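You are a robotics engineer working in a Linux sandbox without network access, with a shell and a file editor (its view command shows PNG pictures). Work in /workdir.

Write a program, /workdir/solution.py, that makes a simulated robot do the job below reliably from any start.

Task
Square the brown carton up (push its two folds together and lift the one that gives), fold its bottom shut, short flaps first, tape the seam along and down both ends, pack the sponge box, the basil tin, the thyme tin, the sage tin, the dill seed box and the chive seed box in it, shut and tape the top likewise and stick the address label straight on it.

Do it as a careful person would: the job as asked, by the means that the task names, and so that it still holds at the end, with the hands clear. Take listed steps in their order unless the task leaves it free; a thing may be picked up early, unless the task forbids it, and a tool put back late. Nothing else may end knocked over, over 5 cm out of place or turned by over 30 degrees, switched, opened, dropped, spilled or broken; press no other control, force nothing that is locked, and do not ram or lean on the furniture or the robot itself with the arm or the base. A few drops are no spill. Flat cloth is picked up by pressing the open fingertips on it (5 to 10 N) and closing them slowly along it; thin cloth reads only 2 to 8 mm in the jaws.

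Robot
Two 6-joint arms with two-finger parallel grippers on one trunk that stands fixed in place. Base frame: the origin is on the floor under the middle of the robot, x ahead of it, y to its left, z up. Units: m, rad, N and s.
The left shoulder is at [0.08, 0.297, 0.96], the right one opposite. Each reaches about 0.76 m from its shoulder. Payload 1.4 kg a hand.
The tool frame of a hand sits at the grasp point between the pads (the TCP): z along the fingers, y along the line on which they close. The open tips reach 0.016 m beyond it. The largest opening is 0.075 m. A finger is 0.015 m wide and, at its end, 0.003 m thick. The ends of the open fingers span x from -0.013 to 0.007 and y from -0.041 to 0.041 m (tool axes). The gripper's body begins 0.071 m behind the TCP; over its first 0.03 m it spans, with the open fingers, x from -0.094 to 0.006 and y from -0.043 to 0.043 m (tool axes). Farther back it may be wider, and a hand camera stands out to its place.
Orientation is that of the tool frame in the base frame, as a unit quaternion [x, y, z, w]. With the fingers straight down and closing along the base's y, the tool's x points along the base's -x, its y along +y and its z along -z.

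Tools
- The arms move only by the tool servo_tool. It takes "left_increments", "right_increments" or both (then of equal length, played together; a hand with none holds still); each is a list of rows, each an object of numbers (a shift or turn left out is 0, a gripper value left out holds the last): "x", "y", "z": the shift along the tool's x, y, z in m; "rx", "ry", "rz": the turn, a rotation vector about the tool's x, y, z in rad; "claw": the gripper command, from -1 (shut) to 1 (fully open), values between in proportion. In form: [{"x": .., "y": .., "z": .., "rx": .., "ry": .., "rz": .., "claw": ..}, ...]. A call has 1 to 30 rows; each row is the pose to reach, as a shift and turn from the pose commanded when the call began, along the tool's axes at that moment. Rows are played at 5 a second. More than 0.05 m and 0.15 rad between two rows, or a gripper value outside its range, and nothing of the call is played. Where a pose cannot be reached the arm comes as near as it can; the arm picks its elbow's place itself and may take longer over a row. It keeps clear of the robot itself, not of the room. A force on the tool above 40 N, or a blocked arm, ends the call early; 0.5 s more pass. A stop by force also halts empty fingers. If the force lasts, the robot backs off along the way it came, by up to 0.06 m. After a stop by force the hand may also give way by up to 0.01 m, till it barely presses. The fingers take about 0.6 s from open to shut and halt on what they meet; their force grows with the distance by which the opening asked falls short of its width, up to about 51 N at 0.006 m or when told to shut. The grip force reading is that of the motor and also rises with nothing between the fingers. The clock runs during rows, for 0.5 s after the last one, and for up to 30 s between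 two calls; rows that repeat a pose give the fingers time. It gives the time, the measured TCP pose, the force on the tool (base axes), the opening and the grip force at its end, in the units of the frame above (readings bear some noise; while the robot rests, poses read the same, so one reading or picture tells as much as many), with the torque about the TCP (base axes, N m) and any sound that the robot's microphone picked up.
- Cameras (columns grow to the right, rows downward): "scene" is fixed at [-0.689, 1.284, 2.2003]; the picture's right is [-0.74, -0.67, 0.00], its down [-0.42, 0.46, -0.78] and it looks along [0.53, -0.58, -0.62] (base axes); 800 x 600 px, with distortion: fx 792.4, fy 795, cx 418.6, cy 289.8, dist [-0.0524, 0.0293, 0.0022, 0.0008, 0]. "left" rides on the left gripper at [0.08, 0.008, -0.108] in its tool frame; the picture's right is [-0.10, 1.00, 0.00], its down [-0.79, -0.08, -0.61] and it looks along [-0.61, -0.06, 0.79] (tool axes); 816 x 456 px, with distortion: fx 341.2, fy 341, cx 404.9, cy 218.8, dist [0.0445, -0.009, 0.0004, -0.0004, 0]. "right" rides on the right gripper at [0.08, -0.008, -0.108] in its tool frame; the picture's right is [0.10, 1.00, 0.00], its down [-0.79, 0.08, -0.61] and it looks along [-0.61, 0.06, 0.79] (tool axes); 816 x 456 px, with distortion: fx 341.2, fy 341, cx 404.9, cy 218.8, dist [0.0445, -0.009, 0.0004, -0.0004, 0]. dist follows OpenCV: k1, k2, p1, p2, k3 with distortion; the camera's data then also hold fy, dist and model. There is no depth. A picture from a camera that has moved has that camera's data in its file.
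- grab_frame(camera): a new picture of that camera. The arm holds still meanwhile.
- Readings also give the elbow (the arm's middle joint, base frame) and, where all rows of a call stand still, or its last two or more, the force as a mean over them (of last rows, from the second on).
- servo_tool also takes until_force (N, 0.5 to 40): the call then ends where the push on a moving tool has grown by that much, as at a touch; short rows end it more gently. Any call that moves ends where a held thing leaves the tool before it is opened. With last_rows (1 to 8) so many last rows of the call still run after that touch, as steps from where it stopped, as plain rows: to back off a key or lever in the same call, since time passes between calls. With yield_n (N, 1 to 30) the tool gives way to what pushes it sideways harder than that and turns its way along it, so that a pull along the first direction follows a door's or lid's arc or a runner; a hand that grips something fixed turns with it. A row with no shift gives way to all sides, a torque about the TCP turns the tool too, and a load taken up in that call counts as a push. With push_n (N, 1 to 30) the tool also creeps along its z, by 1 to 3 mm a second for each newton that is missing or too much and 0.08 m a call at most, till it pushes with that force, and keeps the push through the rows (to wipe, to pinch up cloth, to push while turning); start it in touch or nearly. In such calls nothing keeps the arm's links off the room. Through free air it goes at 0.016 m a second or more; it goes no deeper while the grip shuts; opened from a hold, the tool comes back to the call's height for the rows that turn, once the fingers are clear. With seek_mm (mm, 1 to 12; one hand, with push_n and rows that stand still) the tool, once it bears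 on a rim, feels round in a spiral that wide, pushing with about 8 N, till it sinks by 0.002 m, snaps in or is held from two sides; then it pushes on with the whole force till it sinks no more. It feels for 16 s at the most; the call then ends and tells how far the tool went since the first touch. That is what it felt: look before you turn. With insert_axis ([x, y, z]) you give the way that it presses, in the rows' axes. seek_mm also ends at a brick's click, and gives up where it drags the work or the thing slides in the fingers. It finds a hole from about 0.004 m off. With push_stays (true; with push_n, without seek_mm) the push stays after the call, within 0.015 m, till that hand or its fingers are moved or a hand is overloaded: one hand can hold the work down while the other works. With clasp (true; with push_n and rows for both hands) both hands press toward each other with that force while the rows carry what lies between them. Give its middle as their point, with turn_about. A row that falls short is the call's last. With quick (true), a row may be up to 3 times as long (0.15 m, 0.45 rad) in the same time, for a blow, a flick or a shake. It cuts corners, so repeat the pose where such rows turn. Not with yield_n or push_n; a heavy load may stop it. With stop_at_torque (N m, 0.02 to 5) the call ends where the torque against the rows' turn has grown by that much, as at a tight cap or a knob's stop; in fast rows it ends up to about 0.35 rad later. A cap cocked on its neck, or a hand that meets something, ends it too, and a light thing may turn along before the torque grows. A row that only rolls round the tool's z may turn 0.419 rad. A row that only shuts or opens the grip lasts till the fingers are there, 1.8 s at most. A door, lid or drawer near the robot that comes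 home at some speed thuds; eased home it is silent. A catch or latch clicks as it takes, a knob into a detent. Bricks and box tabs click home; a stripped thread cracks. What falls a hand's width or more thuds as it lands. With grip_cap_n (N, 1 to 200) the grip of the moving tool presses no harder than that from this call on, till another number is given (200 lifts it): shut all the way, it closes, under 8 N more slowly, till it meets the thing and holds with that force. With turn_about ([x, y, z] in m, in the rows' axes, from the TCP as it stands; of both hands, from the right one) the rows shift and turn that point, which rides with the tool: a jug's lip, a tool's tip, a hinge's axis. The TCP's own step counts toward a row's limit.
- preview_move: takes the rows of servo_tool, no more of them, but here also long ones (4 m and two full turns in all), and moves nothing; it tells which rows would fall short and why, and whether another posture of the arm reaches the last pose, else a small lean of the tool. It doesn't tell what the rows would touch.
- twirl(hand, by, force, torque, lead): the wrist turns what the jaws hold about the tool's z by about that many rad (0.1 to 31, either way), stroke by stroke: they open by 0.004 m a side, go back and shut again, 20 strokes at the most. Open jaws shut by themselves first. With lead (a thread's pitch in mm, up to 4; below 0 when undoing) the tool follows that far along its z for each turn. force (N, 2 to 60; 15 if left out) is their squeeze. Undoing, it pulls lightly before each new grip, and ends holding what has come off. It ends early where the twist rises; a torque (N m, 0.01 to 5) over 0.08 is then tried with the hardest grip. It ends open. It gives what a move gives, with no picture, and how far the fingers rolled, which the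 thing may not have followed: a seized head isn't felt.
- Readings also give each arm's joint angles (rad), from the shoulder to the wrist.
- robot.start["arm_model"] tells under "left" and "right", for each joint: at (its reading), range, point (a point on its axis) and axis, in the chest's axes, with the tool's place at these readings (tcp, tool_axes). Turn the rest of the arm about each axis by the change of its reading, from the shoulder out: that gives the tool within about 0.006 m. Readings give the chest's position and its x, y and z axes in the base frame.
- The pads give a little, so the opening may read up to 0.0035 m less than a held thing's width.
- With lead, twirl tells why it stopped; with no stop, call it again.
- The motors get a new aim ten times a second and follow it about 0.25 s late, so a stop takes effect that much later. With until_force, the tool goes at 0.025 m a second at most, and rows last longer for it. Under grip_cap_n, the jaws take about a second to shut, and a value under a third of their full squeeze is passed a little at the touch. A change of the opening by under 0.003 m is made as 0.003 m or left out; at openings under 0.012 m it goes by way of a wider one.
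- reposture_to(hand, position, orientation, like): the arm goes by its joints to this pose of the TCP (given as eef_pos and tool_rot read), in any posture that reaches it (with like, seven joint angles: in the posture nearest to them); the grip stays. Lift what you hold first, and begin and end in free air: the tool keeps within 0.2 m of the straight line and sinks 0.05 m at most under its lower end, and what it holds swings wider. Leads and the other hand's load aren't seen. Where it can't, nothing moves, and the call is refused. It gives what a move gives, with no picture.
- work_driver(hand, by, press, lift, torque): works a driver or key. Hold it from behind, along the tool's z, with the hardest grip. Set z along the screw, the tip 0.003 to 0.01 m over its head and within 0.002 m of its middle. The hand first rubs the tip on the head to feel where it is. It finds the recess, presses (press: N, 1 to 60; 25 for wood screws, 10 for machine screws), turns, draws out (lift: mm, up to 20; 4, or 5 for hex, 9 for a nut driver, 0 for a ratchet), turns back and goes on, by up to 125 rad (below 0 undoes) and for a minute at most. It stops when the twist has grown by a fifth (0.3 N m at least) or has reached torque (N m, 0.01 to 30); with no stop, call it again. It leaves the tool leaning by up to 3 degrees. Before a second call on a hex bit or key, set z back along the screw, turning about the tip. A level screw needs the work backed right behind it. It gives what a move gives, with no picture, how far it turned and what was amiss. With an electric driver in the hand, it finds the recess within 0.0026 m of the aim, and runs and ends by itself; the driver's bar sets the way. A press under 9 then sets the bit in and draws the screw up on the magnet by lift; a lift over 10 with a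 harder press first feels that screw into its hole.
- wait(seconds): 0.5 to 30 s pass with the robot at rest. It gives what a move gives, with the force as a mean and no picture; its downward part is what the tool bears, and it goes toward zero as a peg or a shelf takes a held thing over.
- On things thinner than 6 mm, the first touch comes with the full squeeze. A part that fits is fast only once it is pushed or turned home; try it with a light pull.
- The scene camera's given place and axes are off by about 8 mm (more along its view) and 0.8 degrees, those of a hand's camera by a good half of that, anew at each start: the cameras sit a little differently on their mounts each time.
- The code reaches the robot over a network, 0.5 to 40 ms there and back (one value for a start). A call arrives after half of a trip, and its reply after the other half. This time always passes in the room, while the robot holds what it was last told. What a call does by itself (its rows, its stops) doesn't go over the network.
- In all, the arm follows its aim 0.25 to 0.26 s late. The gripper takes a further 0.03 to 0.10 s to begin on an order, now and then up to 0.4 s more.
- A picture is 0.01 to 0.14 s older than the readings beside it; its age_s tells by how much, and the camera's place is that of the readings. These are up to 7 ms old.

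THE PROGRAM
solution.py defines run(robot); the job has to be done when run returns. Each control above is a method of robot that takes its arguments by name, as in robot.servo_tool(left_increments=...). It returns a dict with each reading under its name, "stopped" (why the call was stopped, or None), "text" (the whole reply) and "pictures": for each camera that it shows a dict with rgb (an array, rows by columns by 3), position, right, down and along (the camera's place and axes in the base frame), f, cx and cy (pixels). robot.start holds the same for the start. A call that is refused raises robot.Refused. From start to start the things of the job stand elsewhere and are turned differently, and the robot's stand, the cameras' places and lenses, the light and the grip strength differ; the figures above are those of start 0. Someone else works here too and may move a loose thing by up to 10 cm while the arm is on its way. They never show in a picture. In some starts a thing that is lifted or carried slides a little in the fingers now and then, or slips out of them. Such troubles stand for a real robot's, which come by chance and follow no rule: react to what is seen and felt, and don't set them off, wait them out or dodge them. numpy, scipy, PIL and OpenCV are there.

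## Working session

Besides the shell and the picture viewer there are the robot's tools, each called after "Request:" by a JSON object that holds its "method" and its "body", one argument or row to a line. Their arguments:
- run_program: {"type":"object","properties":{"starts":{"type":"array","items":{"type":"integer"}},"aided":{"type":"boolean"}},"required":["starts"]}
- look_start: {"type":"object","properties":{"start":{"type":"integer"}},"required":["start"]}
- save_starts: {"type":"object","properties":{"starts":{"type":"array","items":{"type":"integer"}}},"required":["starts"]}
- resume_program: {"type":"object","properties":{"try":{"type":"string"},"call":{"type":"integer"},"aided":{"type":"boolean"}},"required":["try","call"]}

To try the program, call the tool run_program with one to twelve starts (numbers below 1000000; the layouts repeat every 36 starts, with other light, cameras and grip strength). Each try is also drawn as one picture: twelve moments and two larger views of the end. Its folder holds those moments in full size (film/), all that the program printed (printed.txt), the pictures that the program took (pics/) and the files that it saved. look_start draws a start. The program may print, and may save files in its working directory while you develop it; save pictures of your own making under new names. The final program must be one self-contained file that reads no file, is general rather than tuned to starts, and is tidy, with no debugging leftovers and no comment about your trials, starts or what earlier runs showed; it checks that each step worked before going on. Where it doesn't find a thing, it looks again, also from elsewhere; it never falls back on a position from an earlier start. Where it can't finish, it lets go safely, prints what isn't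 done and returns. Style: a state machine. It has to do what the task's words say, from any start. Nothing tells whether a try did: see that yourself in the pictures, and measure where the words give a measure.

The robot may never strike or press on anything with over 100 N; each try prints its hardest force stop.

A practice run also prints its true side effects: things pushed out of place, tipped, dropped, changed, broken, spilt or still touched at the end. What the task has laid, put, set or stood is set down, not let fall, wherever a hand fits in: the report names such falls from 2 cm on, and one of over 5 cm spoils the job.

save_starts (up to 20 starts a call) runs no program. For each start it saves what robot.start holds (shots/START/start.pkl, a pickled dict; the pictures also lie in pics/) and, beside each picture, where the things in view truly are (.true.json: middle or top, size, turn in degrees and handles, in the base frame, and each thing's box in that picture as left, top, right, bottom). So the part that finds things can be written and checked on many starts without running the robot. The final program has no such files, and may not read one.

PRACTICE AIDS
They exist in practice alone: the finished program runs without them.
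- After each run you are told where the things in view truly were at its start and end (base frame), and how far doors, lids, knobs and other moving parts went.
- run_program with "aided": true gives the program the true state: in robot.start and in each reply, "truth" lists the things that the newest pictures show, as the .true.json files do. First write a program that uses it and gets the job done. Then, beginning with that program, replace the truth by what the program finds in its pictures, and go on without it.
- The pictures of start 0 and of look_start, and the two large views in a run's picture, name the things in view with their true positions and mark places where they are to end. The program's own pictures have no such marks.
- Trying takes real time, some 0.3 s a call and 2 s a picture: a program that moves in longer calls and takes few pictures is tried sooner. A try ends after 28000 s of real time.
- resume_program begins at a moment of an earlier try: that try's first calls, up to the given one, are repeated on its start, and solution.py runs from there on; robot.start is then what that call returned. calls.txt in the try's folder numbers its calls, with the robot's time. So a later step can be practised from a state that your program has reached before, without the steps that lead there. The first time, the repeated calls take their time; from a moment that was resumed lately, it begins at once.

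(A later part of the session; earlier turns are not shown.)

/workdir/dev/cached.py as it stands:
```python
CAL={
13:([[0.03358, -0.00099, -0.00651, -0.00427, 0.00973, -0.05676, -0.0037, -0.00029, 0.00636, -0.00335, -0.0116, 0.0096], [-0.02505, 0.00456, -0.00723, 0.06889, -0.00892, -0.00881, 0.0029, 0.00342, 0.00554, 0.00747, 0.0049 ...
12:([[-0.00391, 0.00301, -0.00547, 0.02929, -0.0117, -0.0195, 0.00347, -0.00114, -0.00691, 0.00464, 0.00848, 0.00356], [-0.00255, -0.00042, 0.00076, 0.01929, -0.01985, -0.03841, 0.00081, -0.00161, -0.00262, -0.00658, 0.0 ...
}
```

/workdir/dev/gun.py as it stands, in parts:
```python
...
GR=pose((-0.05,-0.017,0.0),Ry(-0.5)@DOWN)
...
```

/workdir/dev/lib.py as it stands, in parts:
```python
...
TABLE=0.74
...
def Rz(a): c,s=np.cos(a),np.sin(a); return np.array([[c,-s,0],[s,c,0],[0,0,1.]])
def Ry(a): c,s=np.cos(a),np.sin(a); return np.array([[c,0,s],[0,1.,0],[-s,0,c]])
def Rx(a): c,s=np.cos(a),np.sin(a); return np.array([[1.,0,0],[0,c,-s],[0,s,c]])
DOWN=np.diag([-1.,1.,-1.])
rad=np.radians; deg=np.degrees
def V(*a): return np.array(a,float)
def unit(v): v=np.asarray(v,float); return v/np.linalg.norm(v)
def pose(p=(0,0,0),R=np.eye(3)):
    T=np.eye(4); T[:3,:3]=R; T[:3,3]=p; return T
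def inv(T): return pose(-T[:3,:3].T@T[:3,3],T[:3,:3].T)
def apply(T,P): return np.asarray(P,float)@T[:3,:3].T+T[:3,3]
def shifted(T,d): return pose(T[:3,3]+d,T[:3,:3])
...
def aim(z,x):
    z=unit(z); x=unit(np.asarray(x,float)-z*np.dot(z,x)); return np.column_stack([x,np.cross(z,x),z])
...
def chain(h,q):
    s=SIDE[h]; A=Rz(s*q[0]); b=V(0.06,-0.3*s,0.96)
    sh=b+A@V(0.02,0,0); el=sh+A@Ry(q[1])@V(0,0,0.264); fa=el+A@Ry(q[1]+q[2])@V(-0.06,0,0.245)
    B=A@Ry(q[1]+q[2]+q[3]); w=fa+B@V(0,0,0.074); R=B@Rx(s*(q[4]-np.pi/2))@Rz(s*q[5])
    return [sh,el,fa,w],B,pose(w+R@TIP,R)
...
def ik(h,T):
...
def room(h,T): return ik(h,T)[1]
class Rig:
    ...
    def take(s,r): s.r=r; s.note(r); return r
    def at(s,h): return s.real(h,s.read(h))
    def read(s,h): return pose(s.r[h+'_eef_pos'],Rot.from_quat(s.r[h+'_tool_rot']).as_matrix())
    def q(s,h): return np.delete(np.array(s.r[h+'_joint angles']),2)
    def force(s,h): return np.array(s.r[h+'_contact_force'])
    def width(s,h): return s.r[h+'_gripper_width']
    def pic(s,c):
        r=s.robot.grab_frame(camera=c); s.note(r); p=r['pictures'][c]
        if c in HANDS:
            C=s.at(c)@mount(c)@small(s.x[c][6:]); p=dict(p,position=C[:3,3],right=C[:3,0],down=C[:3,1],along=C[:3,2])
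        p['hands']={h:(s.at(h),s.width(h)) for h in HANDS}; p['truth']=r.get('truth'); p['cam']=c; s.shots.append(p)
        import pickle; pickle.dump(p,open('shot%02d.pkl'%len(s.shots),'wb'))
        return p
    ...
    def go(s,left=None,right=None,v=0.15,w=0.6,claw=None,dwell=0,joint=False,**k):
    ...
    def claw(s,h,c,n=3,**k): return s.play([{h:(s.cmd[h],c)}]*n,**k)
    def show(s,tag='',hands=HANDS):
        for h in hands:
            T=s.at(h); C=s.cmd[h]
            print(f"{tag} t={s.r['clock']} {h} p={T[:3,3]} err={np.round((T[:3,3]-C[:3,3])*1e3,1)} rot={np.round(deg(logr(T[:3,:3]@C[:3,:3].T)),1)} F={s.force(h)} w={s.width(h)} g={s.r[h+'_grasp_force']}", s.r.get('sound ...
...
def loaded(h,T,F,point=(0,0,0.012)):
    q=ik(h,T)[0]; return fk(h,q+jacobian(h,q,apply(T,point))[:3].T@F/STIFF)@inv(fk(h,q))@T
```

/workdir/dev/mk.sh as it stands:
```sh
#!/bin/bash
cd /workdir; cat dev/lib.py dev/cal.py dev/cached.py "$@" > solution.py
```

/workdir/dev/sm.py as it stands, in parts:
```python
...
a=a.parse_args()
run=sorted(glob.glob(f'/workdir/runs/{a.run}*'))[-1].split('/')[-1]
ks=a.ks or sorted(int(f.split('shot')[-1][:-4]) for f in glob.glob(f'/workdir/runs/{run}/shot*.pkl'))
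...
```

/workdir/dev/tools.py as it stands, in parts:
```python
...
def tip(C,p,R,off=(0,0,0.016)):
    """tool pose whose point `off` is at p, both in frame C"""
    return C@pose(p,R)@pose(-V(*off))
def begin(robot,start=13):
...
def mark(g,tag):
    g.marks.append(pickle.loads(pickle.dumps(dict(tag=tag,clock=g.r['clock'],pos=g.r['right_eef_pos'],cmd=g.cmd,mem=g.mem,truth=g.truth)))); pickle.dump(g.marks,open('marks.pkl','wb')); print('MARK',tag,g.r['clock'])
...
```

View /tmp/m.png

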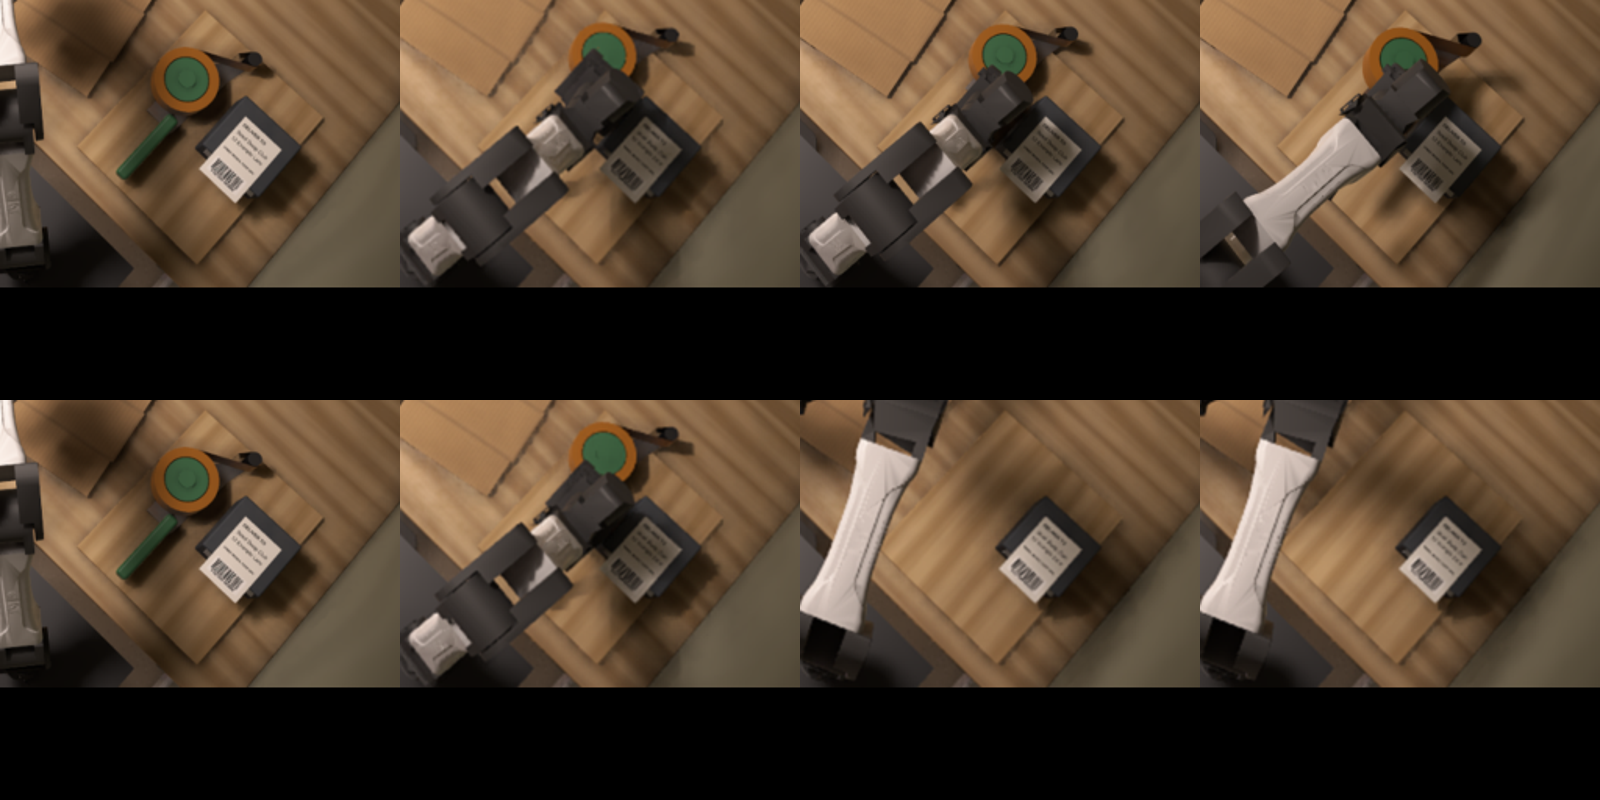

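```bash
cd /workdir; cat > dev/e8.py <<'EOF'
def run(robot):
    g=begin(robot); T=pose((0.407,-0.313,0.778))@GR
    g.go(left=pose((0.3,0.35,1.0),DOWN),joint=True)
    g.go(right=shifted(T,V(0,0,0.1)),joint=True,claw={'right':0.4})
    for z in (0.1,0.07,0.05,0.04,0.03,0.02,0.01,0):
        g.go(right=shifted(T,V(0,0,z)),v=0.06); g.show(z,['right']); print([t['centre'] for t in g.r['truth'] if 'gun' in t['name']],deg(g.q('right')).round())
    g.pic('right')
EOF
dev/mk.sh dev/tools.py dev/gun.py dev/e8.py
```

```text
(no output)
```

Request:
{"method": "run_program", "body": {
  "starts": [13],
  "aided": true
}}

```text
start 13: the program ran to its end; ended at 11 s after 11 calls; force stops 0; side effects: none; picture: runs/024_start13/film.png
truly, at the start (base frame, m): brown carton middle [0.397, 0.074, 0.742], turned -80.0 degrees; sponge box middle [0.458, 0.271, 0.77], turned 175.0 degrees; brown carton inside top [0.353, 0.067, 0.818], turned -80.0 degrees; basil tin middle [0.385, 0.453, 0.765], turned 164.0 degrees; thyme tin middle [0.373, 0.366, 0.765], turned 172.0 degrees; sage tin middle [0.361, 0.279, 0.765], turned -180.0 degrees; dill seed box middle [0.482, 0.442, 0.761], turned 169.0 degrees; chive seed box middle [0.471, 0.36, 0.761], turned 172.0 degrees; address label middle [0.402, -0.449, 0.824], turned -90.0 degrees; brown carton front bottom flap middle [0.309, 0.059, 0.742], turned to 0.0 degrees (shut 90.0, open 0.0); brown carton left bottom flap middle [0.307, 0.094, 0.748], turned to 0.0 degrees (shut 90.0, open 0.0); brown carton back bottom flap middle [0.334, -0.089, 0.751], turned to 0.0 degrees (shut 90.0, open 0.0); goods board middle [0.423, 0.359, 0.744], turned 172.0 degrees; brown carton left wall middle [0.391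, 0.109, 0.748], turned to 2.0 degrees (shut 90.0, open 0.0); brown carton back wall middle [0.422, -0.074, 0.751], turned to 178.0 degrees (shut 90.0, open 0.0); brown carton left top flap middle [0.474, 0.123, 0.748], turned to 0.0 degrees (shut 90.0, open 0.0)
truly, at the end (base frame, m): brown carton middle [0.397, 0.074, 0.742], turned -80.0 degrees; sponge box middle [0.458, 0.271, 0.77], turned 175.0 degrees; brown carton inside top [0.353, 0.067, 0.818], turned -80.0 degrees; basil tin middle [0.385, 0.453, 0.765], turned 164.0 degrees; thyme tin middle [0.373, 0.366, 0.765], turned 172.0 degrees; sage tin middle [0.361, 0.279, 0.765], turned -180.0 degrees; dill seed box middle [0.482, 0.442, 0.761], turned 169.0 degrees; chive seed box middle [0.471, 0.36, 0.761], turned 172.0 degrees; address label middle [0.402, -0.449, 0.824], turned -90.0 degrees; green tape gun middle [0.414, -0.312, 0.778], turned -1.0 degrees; tape board middle [0.407, -0.381, 0.744], turned -90.0 degrees; label feeder middle [0.428, -0.449, 0.786], turned -90.0 degrees; brown carton right bottom flap middle [0.344, -0.123, 0.744], turned to -0.0 degrees (shut 90.0, open 0.0); brown carton right wall middle [0.428, -0.109, 0.744], turned to 2.0 degrees (shut 90.0, open 0.0); brown carton back bottom flap middle [0.334, -0.089, 0.751], turned to 0.0 degrees (shut 90.0, open 0.0); brown carton back wall middle [0.422, -0.074, 0.751], turned to 178.0 degrees (shut 90.0, open 0.0)
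truly, parts that move: brown carton front bottom flap turns from 90 (shut) to 0 (open) degrees: 0 at the start, 0 to 0 on the way, 0 at the end; brown carton left bottom flap turns from 90 (shut) to 0 (open) degrees: 0 at the start, 0 to 0 on the way, 0 at the end; brown carton back bottom flap turns from 90 (shut) to 0 (open) degrees: 0 at the start, 0 to 0 on the way, 0 at the end; brown carton left wall turns from 90 (shut) to 0 (open) degrees: 2 at the start, 2 to 2 on the way, 2 at the end; brown carton back wall turns from 90 (shut) to 0 (open) degrees: 178 at the start, 178 to 178 on the way, 178 at the end; brown carton left top flap turns from 90 (shut) to 0 (open) degrees: 0 at the start, 0 to 0 on the way, 0 at the end; brown carton back top flap turns from 90 (shut) to 0 (open) degrees: 0 at the start, 0 to 0 on the way, 0 at the end; brown carton right bottom flap turns from 90 (shut) to 0 (open) degrees: -0 at the start, -0 to -0 on the way, -0 at the end
0.1 t=5.1 right p=[ 0.3556 -0.3307  0.8774] err=[-1.4 -0.7 -0.6] rot=[ 0.2  0.4 -0.2] F=[ 3.3 -0.2 -0.4] w=0.0529 g=0.0 
[[0.407, -0.313, 0.778]] [ -7.  -5. 135.  17.  86.  -7.]
0.07 t=6.3 right p=[ 0.3545 -0.3293  0.8489] err=[-2.5  0.7  0.9] rot=[ 0.1  0.2 -0. ] F=[-0.8 -0.5  2.4] w=0.0529 g=0.1 
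[[0.407, -0.313, 0.778]] [ -7.  -1. 140.   9.  86.  -7.]
0.05 t=7.4 right p=[ 0.3537 -0.3294  0.828 ] err=[-3.3  0.6  0. ] rot=[-0.   0.3 -0. ] F=[ 1.  -1.9  0.8] w=0.0529 g=0.0 
[[0.407, -0.313, 0.778]] [ -7.   2. 142.   3.  86.  -7.]
0.04 t=8.2 right p=[ 0.3546 -0.3295  0.8189] err=[-2.4  0.5  0.9] rot=[0.1 0.2 0.1] F=[-1.4 -0.5  2.1] w=0.0529 g=0.0 
[[0.407, -0.313, 0.778]] [ -7.   4. 143.   0.  86.  -7.]
0.03 t=8.9 right p=[ 0.3555 -0.3295  0.8081] err=[-1.5  0.5  0.1] rot=[0.1 0.2 0.1] F=[-0.9  0.   1.5] w=0.0529 g=0.0 
[[0.407, -0.313, 0.778]] [ -7.   6. 144.  -3.  86.  -7.]
0.02 t=9.7 right p=[ 0.3554 -0.3292  0.798 ] err=[-1.6  0.8 -0. ] rot=[0.2 0.4 0.1] F=[-1.  -0.6  4.5] w=0.0529 g=0.0 
[[0.409, -0.312, 0.778]] [ -7.   8. 144.  -5.  86.  -7.]
0.01 t=10.4 right p=[ 0.3557 -0.3283  0.7885] err=[-1.3  1.7  0.5] rot=[0.4 0.3 0.3] F=[ 0.  -1.   3.7] w=0.0529 g=0.0 
[[0.411, -0.312, 0.778]] [ -7.  10. 145.  -8.  86.  -7.]
0 t=11.2 right p=[ 0.3561 -0.3275  0.7789] err=[-0.9  2.5  0.9] rot=[0.3 0.3 0.3] F=[-0.5 -0.7  3.5] w=0.0529 g=0.0 
[[0.414, -0.312, 0.778]] [ -7.  13. 146. -11.  86.  -7.]
```

```bash
cd /workdir
cat >> dev/lib.py <<'EOF'
def grid(*axes): return np.array(np.meshgrid(*axes)).reshape(len(axes),-1).T
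def ring(c,u,v,r): a=np.arange(8)*np.pi/4; return c+r*(np.outer(np.cos(a),u)+np.outer(np.sin(a),v))
def hand_points(width):
    t=np.linspace(0,1,6)[:,None]
    corners=[((x0,s*(width/2+d0),0.016),(x1,s*(width/2+d1),-0.056)) for s in (-1,1) for x0,x1 in ((0.007,0.007),(-0.004,-0.045),(-0.014,-0.096)) for d0,d1 in ((0,0),(0.003,0.028))]
    fingers=np.concatenate([V(*a)*(1-t)+V(*b)*t for a,b in corners])
    plate=grid([-0.094,-0.044,0.006],[-0.058,0,0.058],[-0.062,-0.088])
    motor=np.concatenate([ring(V(-0.044,0,z),(1,0,0),(0,1,0),0.031) for z in (-0.11,-0.15,-0.195)])
    camera=np.r_[grid([0.07,0.108],[-0.024,0.024],[-0.1,-0.14]),grid([0.02,0.045],[-0.01,0.01],[-0.123])]
    return np.r_[fingers,plate,motor,camera]
def body(h,T,width=0.0):
    (sh,el,fa,w),B,_=chain(h,ik(h,T)[0]); d=unit(fa-el)
    wrist=[ring(w+B[:,0]*k,B[:,1],B[:,2],0.031) for k in (-0.06,-0.095)]
    arm=[ring(el+(fa-el)*t,B[:,1],np.cross(d,B[:,1]),0.042) for t in (0,0.25,0.5,0.75,1,1.12)]
    return np.concatenate([apply(T,hand_points(width)),*wrist,*arm])
def outside(P,B,half):
    """distance of points from a box with pose B"""
    d=np.abs(apply(inv(B),P))-half; return np.linalg.norm(np.maximum(d,0),axis=1)+np.minimum(d.max(1),0)
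EOF
cat > dev/gun.py <<'EOF'
ROLLER=V(0.141,-0.050,0); GUN_MASS_AT=V(0.035,0,-0.005); GUN_WEIGHT=V(0,0,2.9)
GR=pose((-0.068,-0.017,0.0),Ry(-0.55)@DOWN)
GL=pose((-0.1,-0.017,0.0),aim(V(0,0,1),V(1,0,0)))
PASS=pose((0.40,0.005,1.23),aim((0.22,-0.93,0.28),(0.94,0.13,-0.32)))
def back(T,d): return T@pose((0,0,-d))
def carry(h,G,H): return loaded(h,G@H,GUN_WEIGHT,apply(inv(H),GUN_MASS_AT))
def inhand(g,h,tag):
    g.pic('scene'); t=[x for x in g.shots[-1]['truth'] if x['name']=='green tape gun']
    if not t: print(tag,'not seen'); return
    t=t[0]; G=g.at(h)@inv(GR if h=='right' else GL)
    print(tag,h,'centre',(apply(inv(G),t['centre'])*1e3).round(1),'handle',(apply(inv(G),t['handles'][0])*1e3).round(1),'tilt',t['tilt'],round(deg(np.arccos(G[2,2])),1),g.width(h))
def take_gun(g,G):
    T=G@GR
    g.go(right=shifted(T,V(-0.01,0,0.1)),joint=True,claw={'right':0.4}); g.go(right=[shifted(T,V(-0.01,0,0.04)),T],v=0.05,dwell=1)
    g.claw('right',-1,5); inhand(g,'right','grip')
    g.go(right=[carry('right',shifted(G,V(0,0,z)),GR) for z in (0.01,0.15)],v=0.1)
    g.go(right=carry('right',PASS,GR),left=back(PASS@GL,0.09),joint=True,claw={'left':0.6},v=0.2)
    G=g.at('right')@inv(GR)
    g.go(left=G@GL,v=0.06,dwell=1); g.claw('left',-1,5)
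    g.go(left=carry('left',G,GL),right=G@GR); g.claw('right',0.6,4)
    g.go(right=back(G@GR,0.09),v=0.1)
def gunpose(g,C,p,a,F=(0,0,0)):
    """roller centre at p (frame C); travel -Y; a = lean of the handle toward travel"""
    R=Rz(np.pi)@Rx(-a)@np.column_stack([(0,0,-1),(0,-1,0),(-1,0,0)]); H=g.mem.get('GL',GL)
    G=C@pose(p,R)@pose(-ROLLER); T=G@H
    return carry('left',G,H)@inv(T)@loaded('left',T,C[:3,:3]@V(*F),apply(inv(H),ROLLER))
def roller(g,C): return apply(inv(C)@g.at('left')@inv(g.mem.get('GL',GL)),ROLLER)
EOF
cat > dev/e7.py <<'EOF'
def run(robot):
    g=begin(robot); C=pose((0.42,0.0,TABLE),Rz(rad(-15)))
    g.go(left=pose((0.3,0.35,1.0),DOWN),joint=True)
    take_gun(g,pose((0.407,-0.313,0.778)))
    P=lambda y,z,a=0.2,F=(0,0,0):gunpose(g,C,(0,y,z),a,F)
    R=tip(C,(0.03,-0.10,0.009),Rz(0.75)@Ry(-0.1)@DOWN)
    g.go(right=shifted(R,V(0,-0.05,0.2)),joint=True,claw=-1,v=0.2)
    g.go(left=P(0.12,0.1),joint=True,v=0.2); inhand(g,'left','down'); g.mem['C']=C
    g.go(right=shifted(R,V(0,0,0.02))); g.go(right=loaded('right',R,V(0,0,-8)),v=0.06)
    g.go(left=P(0.12,0.04),v=0.06); mark(g,'over')
    def rep(t):
        print(t,(roller(g,C)*1e3).round(1),g.force('left'),g.r.get('sound',''),[x['name'] for x in g.r['truth'] if 'tape' in x['name']],g.truth['brown carton']['centre'])
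    for z,f in ((0.024,0),(0.021,3),(0.021,8)):
        g.go(left=P(0.12,z,F=(0,0,-f)),v=0.03,dwell=2); rep(f)
    g.pic('right')
    for y in (0.1,0.07,0.04):
        g.go(left=P(y,0.021,F=(0,-1,-8)),v=0.04,dwell=2); rep(y)
    mark(g,'rolled'); g.pic('right')
    g.go(left=P(0.02,0.05,F=(0,-1,0)),v=0.04,dwell=2); rep('up'); mark(g,'up'); g.pic('right'); g.pic('scene')
EOF
dev/mk.sh dev/tools.py dev/gun.py dev/e7.py
cat > dev/rr.sh <<'EOF'
#!/bin/bash
# print the newest run's name
ls /workdir/runs | tail -1
EOF
chmod +x dev/rr.sh; sed -i "s#^run=sorted(glob.glob(f'/workdir/runs/{a.run}\*'))#a.run='' if a.run=='.' else a.run\nrun=sorted(glob.glob(f'/workdir/runs/{a.run}*'))#" dev/sm.py
```

```text
(no output)
```

Request:
{"method": "run_program", "body": {
  "starts": [13],
  "aided": true
}}

```text
start 13: the program ran to its end; ended at 51 s after 29 calls; force stops 0; side effects: pa gun is still touched; carton back is still touched; picture: runs/025_start13/film.png
truly, at the start (base frame, m): brown carton middle [0.397, 0.074, 0.742], turned -80.0 degrees; sponge box middle [0.458, 0.271, 0.77], turned 175.0 degrees; brown carton inside top [0.353, 0.067, 0.818], turned -80.0 degrees; basil tin middle [0.385, 0.453, 0.765], turned 164.0 degrees; thyme tin middle [0.373, 0.366, 0.765], turned 172.0 degrees; sage tin middle [0.361, 0.279, 0.765], turned -180.0 degrees; dill seed box middle [0.482, 0.442, 0.761], turned 169.0 degrees; chive seed box middle [0.471, 0.36, 0.761], turned 172.0 degrees; address label middle [0.402, -0.449, 0.824], turned -90.0 degrees; brown carton front bottom flap middle [0.309, 0.059, 0.742], turned to 0.0 degrees (shut 90.0, open 0.0); brown carton left bottom flap middle [0.307, 0.094, 0.748], turned to 0.0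 degrees (shut 90.0, open 0.0); brown carton back bottom flap middle [0.334, -0.089, 0.751], turned to 0.0 degrees (shut 90.0, open 0.0); goods board middle [0.423, 0.359, 0.744], turned 172.0 degrees; brown carton left wall middle [0.391, 0.109, 0.748], turned to 2.0 degrees (shut 90.0, open 0.0); brown carton back wall middle [0.422, -0.074, 0.751], turned to 178.0 degrees (shut 90.0, open 0.0); brown carton left top flap middle [0.474, 0.123, 0.748], turned to 0.0 degrees (shut 90.0, open 0.0)
truly, at the end (base frame, m): brown carton middle [0.397, 0.074, 0.746], turned -80.0 degrees; sponge box middle [0.458, 0.271, 0.77], turned 175.0 degrees; brown carton inside top [0.353, 0.064, 0.822], turned -80.0 degrees; basil tin middle [0.385, 0.453, 0.765], turned 164.0 degrees; thyme tin middle [0.373, 0.366, 0.765], turned 172.0 degrees; sage tin middle [0.361, 0.279, 0.765], turned -180.0 degrees; dill seed box middle [0.482, 0.442, 0.761], turned 169.0 degrees; chive seed box middle [0.471, 0.36, 0.761], turned 172.0 degrees; address label middle [0.402, -0.449, 0.824], turned -90.0 degrees; brown carton back wall middle [0.422, -0.074, 0.749], turned to 178.0 degrees (shut 90.0, open 0.0); brown carton back top flap middle [0.509, -0.059, 0.749], turned to 0.0 degrees (shut 90.0, open 0.0); brown carton back bottom flap middle [0.334, -0.089, 0.749], turned to 0.0 degrees (shut 90.0, open 0.0); green tape gun middle [0.411, 0.034, 0.957], turned 143.0 degrees; brown carton front top flap middle [0.484, 0.089, 0.746], turned to -0.0 degrees (shut 90.0, open 0.0); brown carton front bottom flap middle [0.309, 0.059, 0.746], turned to -0.0 degrees (shut 90.0, open 0.0); brown carton left wall middle [0.391, 0.108, 0.753], turned to 2.0 degrees (shut 90.0, open 0.0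)
truly, parts that move: brown carton front bottom flap turns from 90 (shut) to 0 (open) degrees: 0 at the start, 0 to 0 on the way, -0 at the end; brown carton left bottom flap turns from 90 (shut) to 0 (open) degrees: 0 at the start, 0 to 0 on the way, 0 at the end; brown carton back bottom flap turns from 90 (shut) to 0 (open) degrees: 0 at the start, 0 to 0 on the way, 0 at the end; brown carton left wall turns from 90 (shut) to 0 (open) degrees: 2 at the start, 2 to 2 on the way, 2 at the end; brown carton back wall turns from 90 (shut) to 0 (open) degrees: 178 at the start, 178 to 178 on the way, 178 at the end; brown carton left top flap turns from 90 (shut) to 0 (open) degrees: 0 at the start, 0 to 0 on the way, 0 at the end; brown carton back top flap turns from 90 (shut) to 0 (open) degrees: 0 at the start, 0 to 0 on the way, 0 at the end; brown carton front top flap turns from 90 (shut) to 0 (open) degrees: 0 at the start, 0 to 0 on the way, -0 at the end
grip right centre [ 1.2 -1.7 -0.3] handle [-91.8 -20.4  -0.5] tilt 0 0.1 0.0219
down left centre [-19.8  -0.1 -22.5] handle [-106.6  -17.    14.8] tilt 112 89.8 0.0219
MARK over 37.6
0 [ -1.7 120.6  22.4] [ 0.3 -0.3  0.2]  ['green tape gun'] [0.397, 0.074, 0.746]
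3 [-15.3 122.9   6.8] [0.1 0.6 0. ]  ['green tape gun'] [0.397, 0.074, 0.746]
8 [-33.3 128.4  -5.6] [ 2.5 -2.2 -1.1]  ['green tape gun'] [0.397, 0.074, 0.745]
0.1 [-33.4 104.   -5.4] [-3.3  3.5 -0.2]  ['green tape gun'] [0.397, 0.074, 0.745]
0.07 [-31.9  75.8  -4.5] [-2.4  3.3  0.4]  ['green tape gun'] [0.397, 0.074, 0.745]
0.04 [-28.9  47.8  -3.8] [-2.3  4.  -0.7]  ['green tape gun'] [0.397, 0.074, 0.746]
MARK rolled 48.1
up [ 2.8  4.5 50.9] [ 0.3  0.3 -0.5]  ['green tape gun'] [0.397, 0.074, 0.746]
MARK up 50.9
```

```bash
cd /workdir; python dev/sm.py . 3 4 5 6 -g 0.7 -s 0.8
```

```text
(no output)
```

View /tmp/m.png

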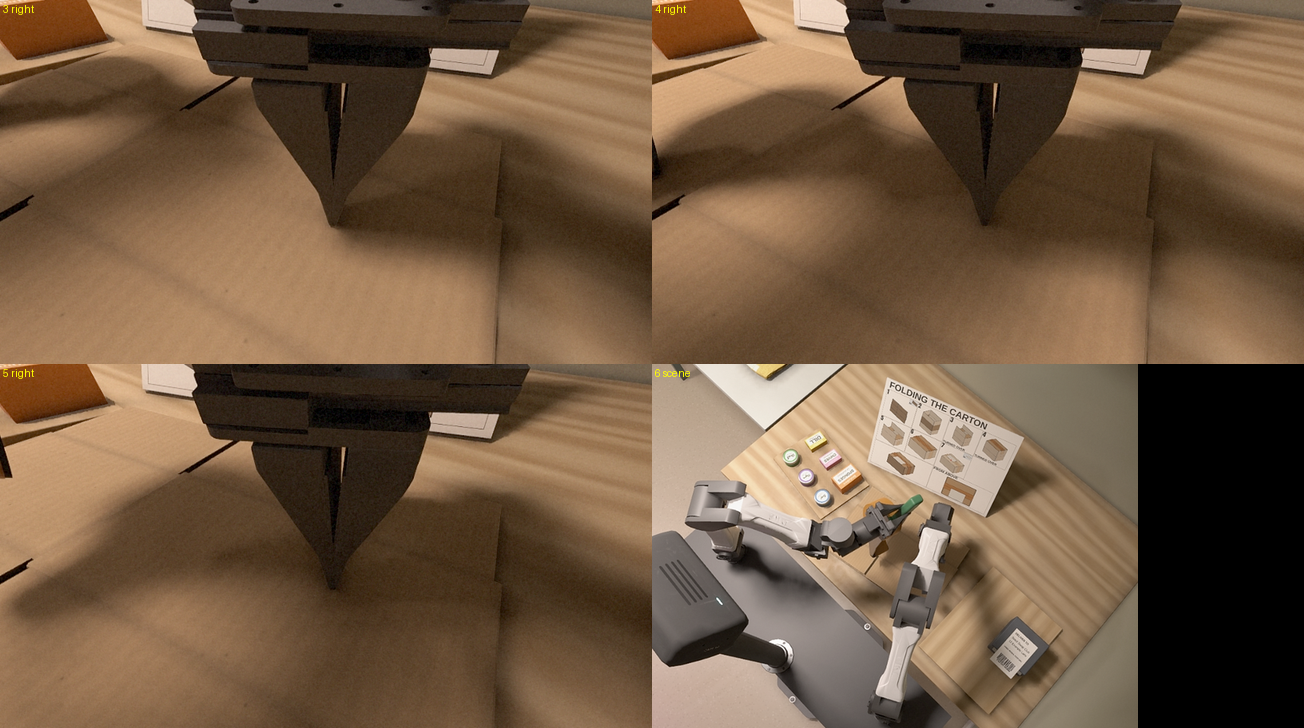

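```bash
cd /workdir; python - <<'EOF'
s=open('dev/gun.py').read()
s=s.replace("""    g.pic('scene'); t=[x for x in g.shots[-1]['truth'] if x['name']=='green tape gun']
""","""    t=[x for x in g.r['truth'] if x['name']=='green tape gun']
    if not t: g.pic('scene'); t=[x for x in g.shots[-1]['truth'] if x['name']=='green tape gun']
""")
open('dev/gun.py','w').write(s)
EOF
cat > dev/e8.py <<'EOF'
def run(robot):
    global GR
    g=begin(robot); G=pose((0.407,-0.313,0.778))
    g.go(left=pose((0.3,0.35,1.0),DOWN),joint=True)
    for gx,gz,b in ((-0.068,0,0.55),(-0.068,-0.008,0.55),(-0.06,-0.008,0.8),(-0.08,-0.008,0.2)):
        GR=pose((gx,-0.017,gz),Ry(-b)@DOWN); T=G@GR; print(gx,gz,b,room('right',T))
        g.go(right=shifted(T,V(-0.01,0,0.1)),joint=True,claw={'right':0.4}); g.go(right=[shifted(T,V(-0.01,0,0.04)),T],v=0.05,dwell=1)
        g.claw('right',-1,5); inhand(g,'right','grip')
        g.go(right=[carry('right',shifted(G,V(0,0,z)),GR) for z in (0.01,0.15)],v=0.1); inhand(g,'right','lift')
        g.take(robot.wait(seconds=5)); inhand(g,'right','wait')
        g.go(right=[carry('right',shifted(G,V(0,0,z)),GR) for z in (0.1,0.2,0.1)],v=0.2); inhand(g,'right','shake')
        g.go(right=[carry('right',shifted(G,V(0,0,0.01)),GR),T],v=0.05); g.claw('right',0.4,4)
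        t=g.truth['green tape gun']; G=pose(t['centre'],Rz(rad(t['yaw']))); g.go(right=shifted(T,V(-0.01,0,0.1)))
EOF
dev/mk.sh dev/tools.py dev/gun.py dev/e8.py
```

```text
(no output)
```

Request:
{"method": "run_program", "body": {
  "starts": [13],
  "aided": true
}}

```text
start 13: the program ran to its end; ended at 93 s after 37 calls; force stops 0; side effects: none; picture: runs/026_start13/film.png
truly, at the start (base frame, m): brown carton middle [0.397, 0.074, 0.742], turned -80.0 degrees; sponge box middle [0.458, 0.271, 0.77], turned 175.0 degrees; brown carton inside top [0.353, 0.067, 0.818], turned -80.0 degrees; basil tin middle [0.385, 0.453, 0.765], turned 164.0 degrees; thyme tin middle [0.373, 0.366, 0.765], turned 172.0 degrees; sage tin middle [0.361, 0.279, 0.765], turned -180.0 degrees; dill seed box middle [0.482, 0.442, 0.761], turned 169.0 degrees; chive seed box middle [0.471, 0.36, 0.761], turned 172.0 degrees; address label middle [0.402, -0.449, 0.824], turned -90.0 degrees; brown carton front bottom flap middle [0.309, 0.059, 0.742], turned to 0.0 degrees (shut 90.0, open 0.0); brown carton left bottom flap middle [0.307, 0.094, 0.748], turned to 0.0 degrees (shut 90.0, open 0.0); brown carton back bottom flap middle [0.334, -0.089, 0.751], turned to 0.0 degrees (shut 90.0, open 0.0); goods board middle [0.423, 0.359, 0.744], turned 172.0 degrees; brown carton left wall middle [0.391, 0.109, 0.748], turned to 2.0 degrees (shut 90.0, open 0.0); brown carton back wall middle [0.422, -0.074, 0.751], turned to 178.0 degrees (shut 90.0, open 0.0); brown carton left top flap middle [0.474, 0.123, 0.748], turned to 0.0 degrees (shut 90.0, open 0.0)
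truly, at the end (base frame, m): brown carton middle [0.397, 0.074, 0.742], turned -80.0 degrees; sponge box middle [0.458, 0.271, 0.77], turned 175.0 degrees; brown carton inside top [0.353, 0.067, 0.818], turned -80.0 degrees; basil tin middle [0.385, 0.453, 0.765], turned 164.0 degrees; thyme tin middle [0.373, 0.366, 0.765], turned 172.0 degrees; sage tin middle [0.361, 0.279, 0.765], turned -180.0 degrees; dill seed box middle [0.482, 0.442, 0.761], turned 169.0 degrees; chive seed box middle [0.471, 0.36, 0.761], turned 172.0 degrees; address label middle [0.402, -0.449, 0.824], turned -90.0 degrees; tape board middle [0.407, -0.381, 0.744], turned -90.0 degrees; label feeder middle [0.428, -0.449, 0.786], turned -90.0 degrees; green tape gun middle [0.453, -0.321, 0.778], turned 5.0 degrees; brown carton right bottom flap middle [0.344, -0.123, 0.744], turned to -0.0 degrees (shut 90.0, open 0.0); brown carton right wall middle [0.428, -0.109, 0.744], turned to 2.0 degrees (shut 90.0, open 0.0); brown carton back bottom flap middle [0.334, -0.089, 0.751], turned to 0.0 degrees (shut 90.0, open 0.0); goods board middle [0.423, 0.359, 0.744], turned 172.0 degrees
truly, parts that move: brown carton front bottom flap turns from 90 (shut) to 0 (open) degrees: 0 at the start, 0 to 0 on the way, 0 at the end; brown carton left bottom flap turns from 90 (shut) to 0 (open) degrees: 0 at the start, 0 to 0 on the way, 0 at the end; brown carton back bottom flap turns from 90 (shut) to 0 (open) degrees: 0 at the start, 0 to 0 on the way, 0 at the end; brown carton left wall turns from 90 (shut) to 0 (open) degrees: 2 at the start, 2 to 2 on the way, 2 at the end; brown carton back wall turns from 90 (shut) to 0 (open) degrees: 178 at the start, 178 to 178 on the way, 178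 at the end; brown carton left top flap turns from 90 (shut) to 0 (open) degrees: 0 at the start, 0 to 0 on the way, 0 at the end; brown carton back top flap turns from 90 (shut) to 0 (open) degrees: 0 at the start, 0 to 0 on the way, 0 at the end; brown carton right bottom flap turns from 90 (shut) to 0 (open) degrees: -0 at the start, -0 to -0 on the way, -0 at the end
-0.068 0 0.55 0.3794599421254907
grip right centre [ 0.7 -1.1 -0.4] handle [-92.3 -20.   -0.4] tilt 0 0.0 0.0219
lift right centre [-2.5 -2.1 -1.1] handle [-95.4 -21.2  -1.1] tilt 0 0.0 0.0219
wait right centre [-2.5 -2.5 -1.6] handle [-95.6 -21.5  -0.7] tilt 0 0.1 0.0219
shake right centre [-1.6 -2.1 -0.9] handle [-94.7 -21.   -0.4] tilt 1 0.3 0.0219
-0.068 -0.008 0.55 0.3751571668530489
grip right centre [ 1.8 -0.6 -0.4] handle [-91.6 -20.1  -0.7] tilt 0 0.3 0.0219
lift right centre [-0.7 -2.1 -1.5] handle [-94.1 -21.4  -1.5] tilt 0 0.1 0.0219
wait right centre [-1.  -1.9 -1. ] handle [-94.4 -21.3  -0.8] tilt 0 0.2 0.0219
shake right centre [-0.7 -1.  -0.9] handle [-93.  -21.4  -1.1] tilt 0 0.2 0.0219
-0.06 -0.008 0.8 0.1809128195349028
grip right centre [-2.5 -2.2 -2.9] handle [-96.3 -20.5  -2.2] tilt 0 0.4 0.0219
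lift right centre [ -8.9  -2.5 -37.5] handle [-98.5 -21.1  -9.2] tilt 17 0.3 0.0219
wait right centre [ -9.1  -2.4 -38. ] handle [-97.8 -21.   -9.6] tilt 17 0.4 0.0219
shake right centre [ -8.4  -0.7 -37.4] handle [-97.2 -20.   -8.9] tilt 18 0.3 0.0219
-0.08 -0.008 0.2 0.8080099341240929
grip right centre [ 0.2 -1.2 -1.6] handle [-92.4 -20.8  -1.6] tilt 0 0.2 0.0219
lift right centre [ -1.8  -0.4 -32.4] handle [-88.2 -19.8   3.7] tilt 23 0.2 0.0219
wait right centre [ -2.1  -1.2 -31.8] handle [-88.4 -19.6   4.5] tilt 23 0.3 0.0219
shake right centre [ -1.7  -2.3 -31. ] handle [-87.1 -21.4   5.3] tilt 22 0.2 0.0219
  STOP 91.4 None ["right hand out of reach, approached as far as the arm can: row 1 (row 1: the arm can't take that pose from this posture; short by 0.0 m and 0.07 rad)"]
```

```bash
cd /workdir; cat > dev/e8.py <<'EOF'
def run(robot):
    global GR
    st=13 if abs(robot.start['truth'][0]['centre'][0]-0.397)<0.002 else 12
    g=begin(robot,st)
    g.go(left=pose((0.3,0.35,1.0),DOWN),right=pose((0.35,-0.3,0.95),DOWN),joint=True); g.pic('right')
    t=g.truth['green tape gun']; G0=pose(t['centre'],Rz(rad(t['yaw']))); print(t)
    for gx,gz,b in ((-0.068,-0.008,0.55),(-0.068,0,0.55),(-0.085,-0.008,0.55),(-0.085,0,0.55),(-0.068,-0.008,0.55),(-0.1,-0.008,0.4),(-0.06,-0.008,0.7),(-0.068,0.008,0.55),(-0.068,-0.008,0.55),(-0.115,-0.008,0.2)):
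        t=g.truth['green tape gun']; G=pose(t['centre'],Rz(rad(t['yaw'])))
        GR=pose((gx,-0.019,gz),Ry(-b)@DOWN); T=G@GR
        g.go(right=shifted(T,V(-0.01,0,0.07)),joint=True,claw={'right':0.4}); g.go(right=[shifted(T,V(-0.01,0,0.04)),T],v=0.05,dwell=1)
        g.claw('right',-1,5)
        g.go(right=[carry('right',shifted(G,V(0,0,z)),GR) for z in (0.01,0.13,0.15)],v=0.1); print(gx,gz,b,g.truth['green tape gun']['tilt'],g.r['right_grasp_force'],g.r['right_wrist_torque'])
        g.go(right=[carry('right',shifted(G0,V(0,0,0.01)),GR),G0@GR],v=0.06); g.claw('right',0.4,4)
        g.go(right=shifted(g.cmd['right'],V(-0.01,0,0.07)))
EOF
dev/mk.sh dev/tools.py dev/gun.py dev/e8.py
```

```text
(no output)
```

Request:
{"method": "run_program", "body": {
  "starts": [13,12],
  "aided": true
}}

```text
start 13: the program ran to its end; ended at 143 s after 72 calls; force stops 0; side effects: none; picture: runs/027_start13/film.png
truly, at the start (base frame, m): brown carton middle [0.397, 0.074, 0.742], turned -80.0 degrees; sponge box middle [0.458, 0.271, 0.77], turned 175.0 degrees; brown carton inside top [0.353, 0.067, 0.818], turned -80.0 degrees; basil tin middle [0.385, 0.453, 0.765], turned 164.0 degrees; thyme tin middle [0.373, 0.366, 0.765], turned 172.0 degrees; sage tin middle [0.361, 0.279, 0.765], turned -180.0 degrees; dill seed box middle [0.482, 0.442, 0.761], turned 169.0 degrees; chive seed box middle [0.471, 0.36, 0.761], turned 172.0 degrees; address label middle [0.402, -0.449, 0.824], turned -90.0 degrees; brown carton front bottom flap middle [0.309, 0.059, 0.742], turned to 0.0 degrees (shut 90.0, open 0.0); brown carton left bottom flap middle [0.307, 0.094, 0.748], turned to 0.0 degrees (shut 90.0, open 0.0); brown carton back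 bottom flap middle [0.334, -0.089, 0.751], turned to 0.0 degrees (shut 90.0, open 0.0); goods board middle [0.423, 0.359, 0.744], turned 172.0 degrees; brown carton left wall middle [0.391, 0.109, 0.748], turned to 2.0 degrees (shut 90.0, open 0.0); brown carton back wall middle [0.422, -0.074, 0.751], turned to 178.0 degrees (shut 90.0, open 0.0); brown carton left top flap middle [0.474, 0.123, 0.748], turned to 0.0 degrees (shut 90.0, open 0.0)
truly, at the end (base frame, m): brown carton middle [0.397, 0.074, 0.742], turned -80.0 degrees; sponge box middle [0.458, 0.271, 0.77], turned 175.0 degrees; brown carton inside top [0.353, 0.067, 0.818], turned -80.0 degrees; basil tin middle [0.385, 0.453, 0.765], turned 164.0 degrees; thyme tin middle [0.373, 0.366, 0.765], turned 172.0 degrees; sage tin middle [0.361, 0.279, 0.765], turned -180.0 degrees; dill seed box middle [0.482, 0.442, 0.761], turned 169.0 degrees; chive seed box middle [0.471, 0.36, 0.761], turned 172.0 degrees; address label middle [0.402, -0.449, 0.824], turned -90.0 degrees; tape board middle [0.408, -0.381, 0.744], turned -90.0 degrees; green tape gun middle [0.424, -0.318, 0.778], turned 1.0 degrees; label feeder middle [0.428, -0.449, 0.786], turned -90.0 degrees; brown carton right bottom flap middle [0.344, -0.123, 0.744], turned to -0.0 degrees (shut 90.0, open 0.0); brown carton back bottom flap middle [0.334, -0.089, 0.751], turned to 0.0 degrees (shut 90.0, open 0.0); brown carton right wall middle [0.428, -0.109, 0.744], turned to 2.0 degrees (shut 90.0, open 0.0); goods board middle [0.423, 0.359, 0.744], turned 172.0 degrees
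truly, parts that move: brown carton front bottom flap turns from 90 (shut) to 0 (open) degrees: 0 at the start, 0 to 0 on the way, 0 at the end; brown carton left bottom flap turns from 90 (shut) to 0 (open) degrees: 0 at the start, 0 to 0 on the way, 0 at the end; brown carton back bottom flap turns from 90 (shut) to 0 (open) degrees: 0 at the start, 0 to 0 on the way, 0 at the end; brown carton left wall turns from 90 (shut) to 0 (open) degrees: 2 at the start, 2 to 2 on the way, 2 at the end; brown carton back wall turns from 90 (shut) to 0 (open) degrees: 178 at the start, 178 to 178 on the way, 178 at the end; brown carton left top flap turns from 90 (shut) to 0 (open) degrees: 0 at the start, 0 to 0 on the way, 0 at the end; brown carton back top flap turns from 90 (shut) to 0 (open) degrees: 0 at the start, 0 to 0 on the way, 0 at the end; brown carton right bottom flap turns from 90 (shut) to 0 (open) degrees: -0 at the start, -0 to -0 on the way, -0 at the end
{'name': 'green tape gun', 'centre': [0.407, -0.313, 0.778], 'size': [0.307, 0.125, 0.058], 'yaw': 0.0, 'tilt': 0, 'foot_top_z': [0.749, 0.807], 'handles': [[0.314, -0.33, 0.778]]}
-0.068 -0.008 0.55 0 50.8 [-0.1, 0.18, 0.0]
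-0.068 0 0.55 0 50.9 [-0.19, 0.16, -0.03]
-0.085 -0.008 0.55 1 50.8 [-0.1, 0.24, 0.01]
-0.085 0 0.55 0 51.4 [-0.14, 0.26, 0.0]
-0.068 -0.008 0.55 0 51.2 [-0.16, 0.17, -0.07]
-0.1 -0.008 0.4 1 51.3 [-0.16, 0.31, -0.04]
-0.06 -0.008 0.7 2 50.6 [-0.12, 0.18, -0.07]
-0.068 0.008 0.55 0 51.4 [-0.08, 0.14, -0.02]
-0.068 -0.008 0.55 1 51.0 [-0.11, 0.15, -0.01]
-0.115 -0.008 0.2 5 51.2 [-0.08, 0.39, 0.0]

start 12: the program ran to its end; ended at 137 s after 72 calls; force stops 7, the hardest at 58 N; side effects: none; picture: runs/027_start12/film.png
truly, at the start (base frame, m): brown carton middle [0.445, 0.09, 0.742], turned -70.0 degrees; sponge box middle [0.6, 0.418, 0.77], turned -86.0 degrees; brown carton inside top [0.404, 0.074, 0.818], turned -70.0 degrees; basil tin middle [0.432, 0.317, 0.765], turned -96.0 degrees; thyme tin middle [0.52, 0.319, 0.765], turned -88.0 degrees; sage tin middle [0.608, 0.321, 0.765], turned -81.0 degrees; dill seed box middle [0.428, 0.414, 0.761], turned -91.0 degrees; chive seed box middle [0.51, 0.416, 0.761], turned -89.0 degrees; address label middle [0.416, -0.467, 0.824], turned -103.0 degrees; brown carton front bottom flap middle [0.362, 0.059, 0.742], turned to 0.0 degrees (shut 90.0, open 0.0); brown carton left bottom flap middle [0.354, 0.093, 0.748], turned to 0.0 degrees (shut 90.0, open 0.0); brown carton back bottom flap middle [0.414, -0.082, 0.751], turned to 0.0 degrees (shut 90.0, open 0.0); brown carton left wall middle [0.433, 0.123, 0.748], turned to 2.0 degrees (shut 90.0, open 0.0); goods board middle [0.519, 0.369, 0.744], turned -88.0 degrees; brown carton back wall middle [0.498, -0.051, 0.751], turned to 178.0 degrees (shut 90.0, open 0.0); brown carton left top flap middle [0.513, 0.152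, 0.748], turned to 0.0 degrees (shut 90.0, open 0.0)
truly, at the end (base frame, m): brown carton middle [0.445, 0.09, 0.742], turned -70.0 degrees; sponge box middle [0.6, 0.418, 0.77], turned -86.0 degrees; brown carton inside top [0.404, 0.074, 0.818], turned -70.0 degrees; basil tin middle [0.432, 0.317, 0.765], turned -96.0 degrees; thyme tin middle [0.52, 0.319, 0.765], turned -88.0 degrees; sage tin middle [0.608, 0.321, 0.765], turned -81.0 degrees; dill seed box middle [0.428, 0.414, 0.761], turned -91.0 degrees; chive seed box middle [0.51, 0.416, 0.761], turned -89.0 degrees; address label middle [0.417, -0.467, 0.824], turned -103.0 degrees; label feeder middle [0.442, -0.473, 0.786], turned -103.0 degrees; tape board middle [0.437, -0.402, 0.744], turned -103.0 degrees; green tape gun middle [0.554, -0.373, 0.778], turned 1.0 degrees; brown carton right bottom flap middle [0.43, -0.113, 0.744], turned to -0.0 degrees (shut 90.0, open 0.0); goods board middle [0.519, 0.369, 0.744], turned -88.0 degrees; brown carton back bottom flap middle [0.414, -0.082, 0.751], turned to 0.0 degrees (shut 90.0, open 0.0); brown carton left bottom flap middle [0.354, 0.093, 0.748], turned to 0.0 degrees (shut 90.0, open 0.0)
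truly, parts that move: brown carton front bottom flap turns from 90 (shut) to 0 (open) degrees: 0 at the start, 0 to 0 on the way, 0 at the end; brown carton left bottom flap turns from 90 (shut) to 0 (open) degrees: 0 at the start, 0 to 0 on the way, 0 at the end; brown carton back bottom flap turns from 90 (shut) to 0 (open) degrees: 0 at the start, 0 to 0 on the way, 0 at the end; brown carton left wall turns from 90 (shut) to 0 (open) degrees: 2 at the start, 2 to 2 on the way, 2 at the end; brown carton back wall turns from 90 (shut) to 0 (open) degrees: 178 at the start, 178 to 178 on the way, 178 at the end; brown carton left top flap turns from 90 (shut) to 0 (open) degrees: 0 at the start, 0 to 0 on the way, 0 at the end; brown carton right bottom flap turns from 90 (shut) to 0 (open) degrees: -0 at the start, -0 to -0 on the way, -0 at the end
{'name': 'green tape gun', 'centre': [0.452, -0.335, 0.778], 'size': [0.307, 0.125, 0.058], 'yaw': -13.0, 'tilt': 0, 'foot_top_z': [0.749, 0.807], 'handles': [[0.357, -0.331, 0.778]]}
-0.068 -0.008 0.55 1 53.3 [-0.02, 0.31, 0.02]
-0.068 0 0.55 1 53.4 [-0.02, 0.28, -0.05]
-0.085 -0.008 0.55 2 53.2 [-0.01, 0.35, -0.03]
-0.085 0 0.55 1 53.0 [0.03, 0.36, -0.04]
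-0.068 -0.008 0.55 1 53.2 [0.0, 0.29, -0.04]
  STOP 79.1 stopped in row 8 (right hand): the held thing left the tool; the commanded pose is now the measured one []
-0.1 -0.008 0.4 0 36.4 [0.01, -0.07, 0.06]
  STOP 81.8 stopped in row 10 (right hand): the force on the tool passed its limit at 43 N (the readings are from after the stop); the commanded pose is now the measured one []
  STOP 87.0 stopped in row 5 (right hand): the force on the tool passed its limit at 40 N (the readings are from after the stop); the commanded pose is now the measured one []
-0.06 -0.008 0.7 0 25.8 [-0.01, -0.1, 0.06]
  STOP 101.1 stopped in row 5 (right hand): the force on the tool passed its limit at 40 N (the readings are from after the stop); the commanded pose is now the measured one []
-0.068 0.008 0.55 0 36.5 [-0.04, -0.03, -0.03]
  STOP 115.8 stopped in row 6 (right hand): the force on the tool passed its limit at 46 N (the readings are from after the stop); the commanded pose is now the measured one []
-0.068 -0.008 0.55 0 40.6 [0.01, -0.08, 0.02]
  STOP 129.7 stopped in row 4 (right hand): the force on the tool passed its limit at 50 N (the readings are from after the stop); the commanded pose is now the measured one []
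  STOP 132.7 stopped in row 3 (right hand): the force on the tool passed its limit at 58 N (the readings are from after the stop); the commanded pose is now the measured one []
-0.115 -0.008 0.2 0 0.0 [-0.01, 0.1, 0.01]
  STOP 134.3 stopped in row 6 (right hand): the force on the tool passed its limit at 49 N (the readings are from after the stop); the commanded pose is now the measured one []
```

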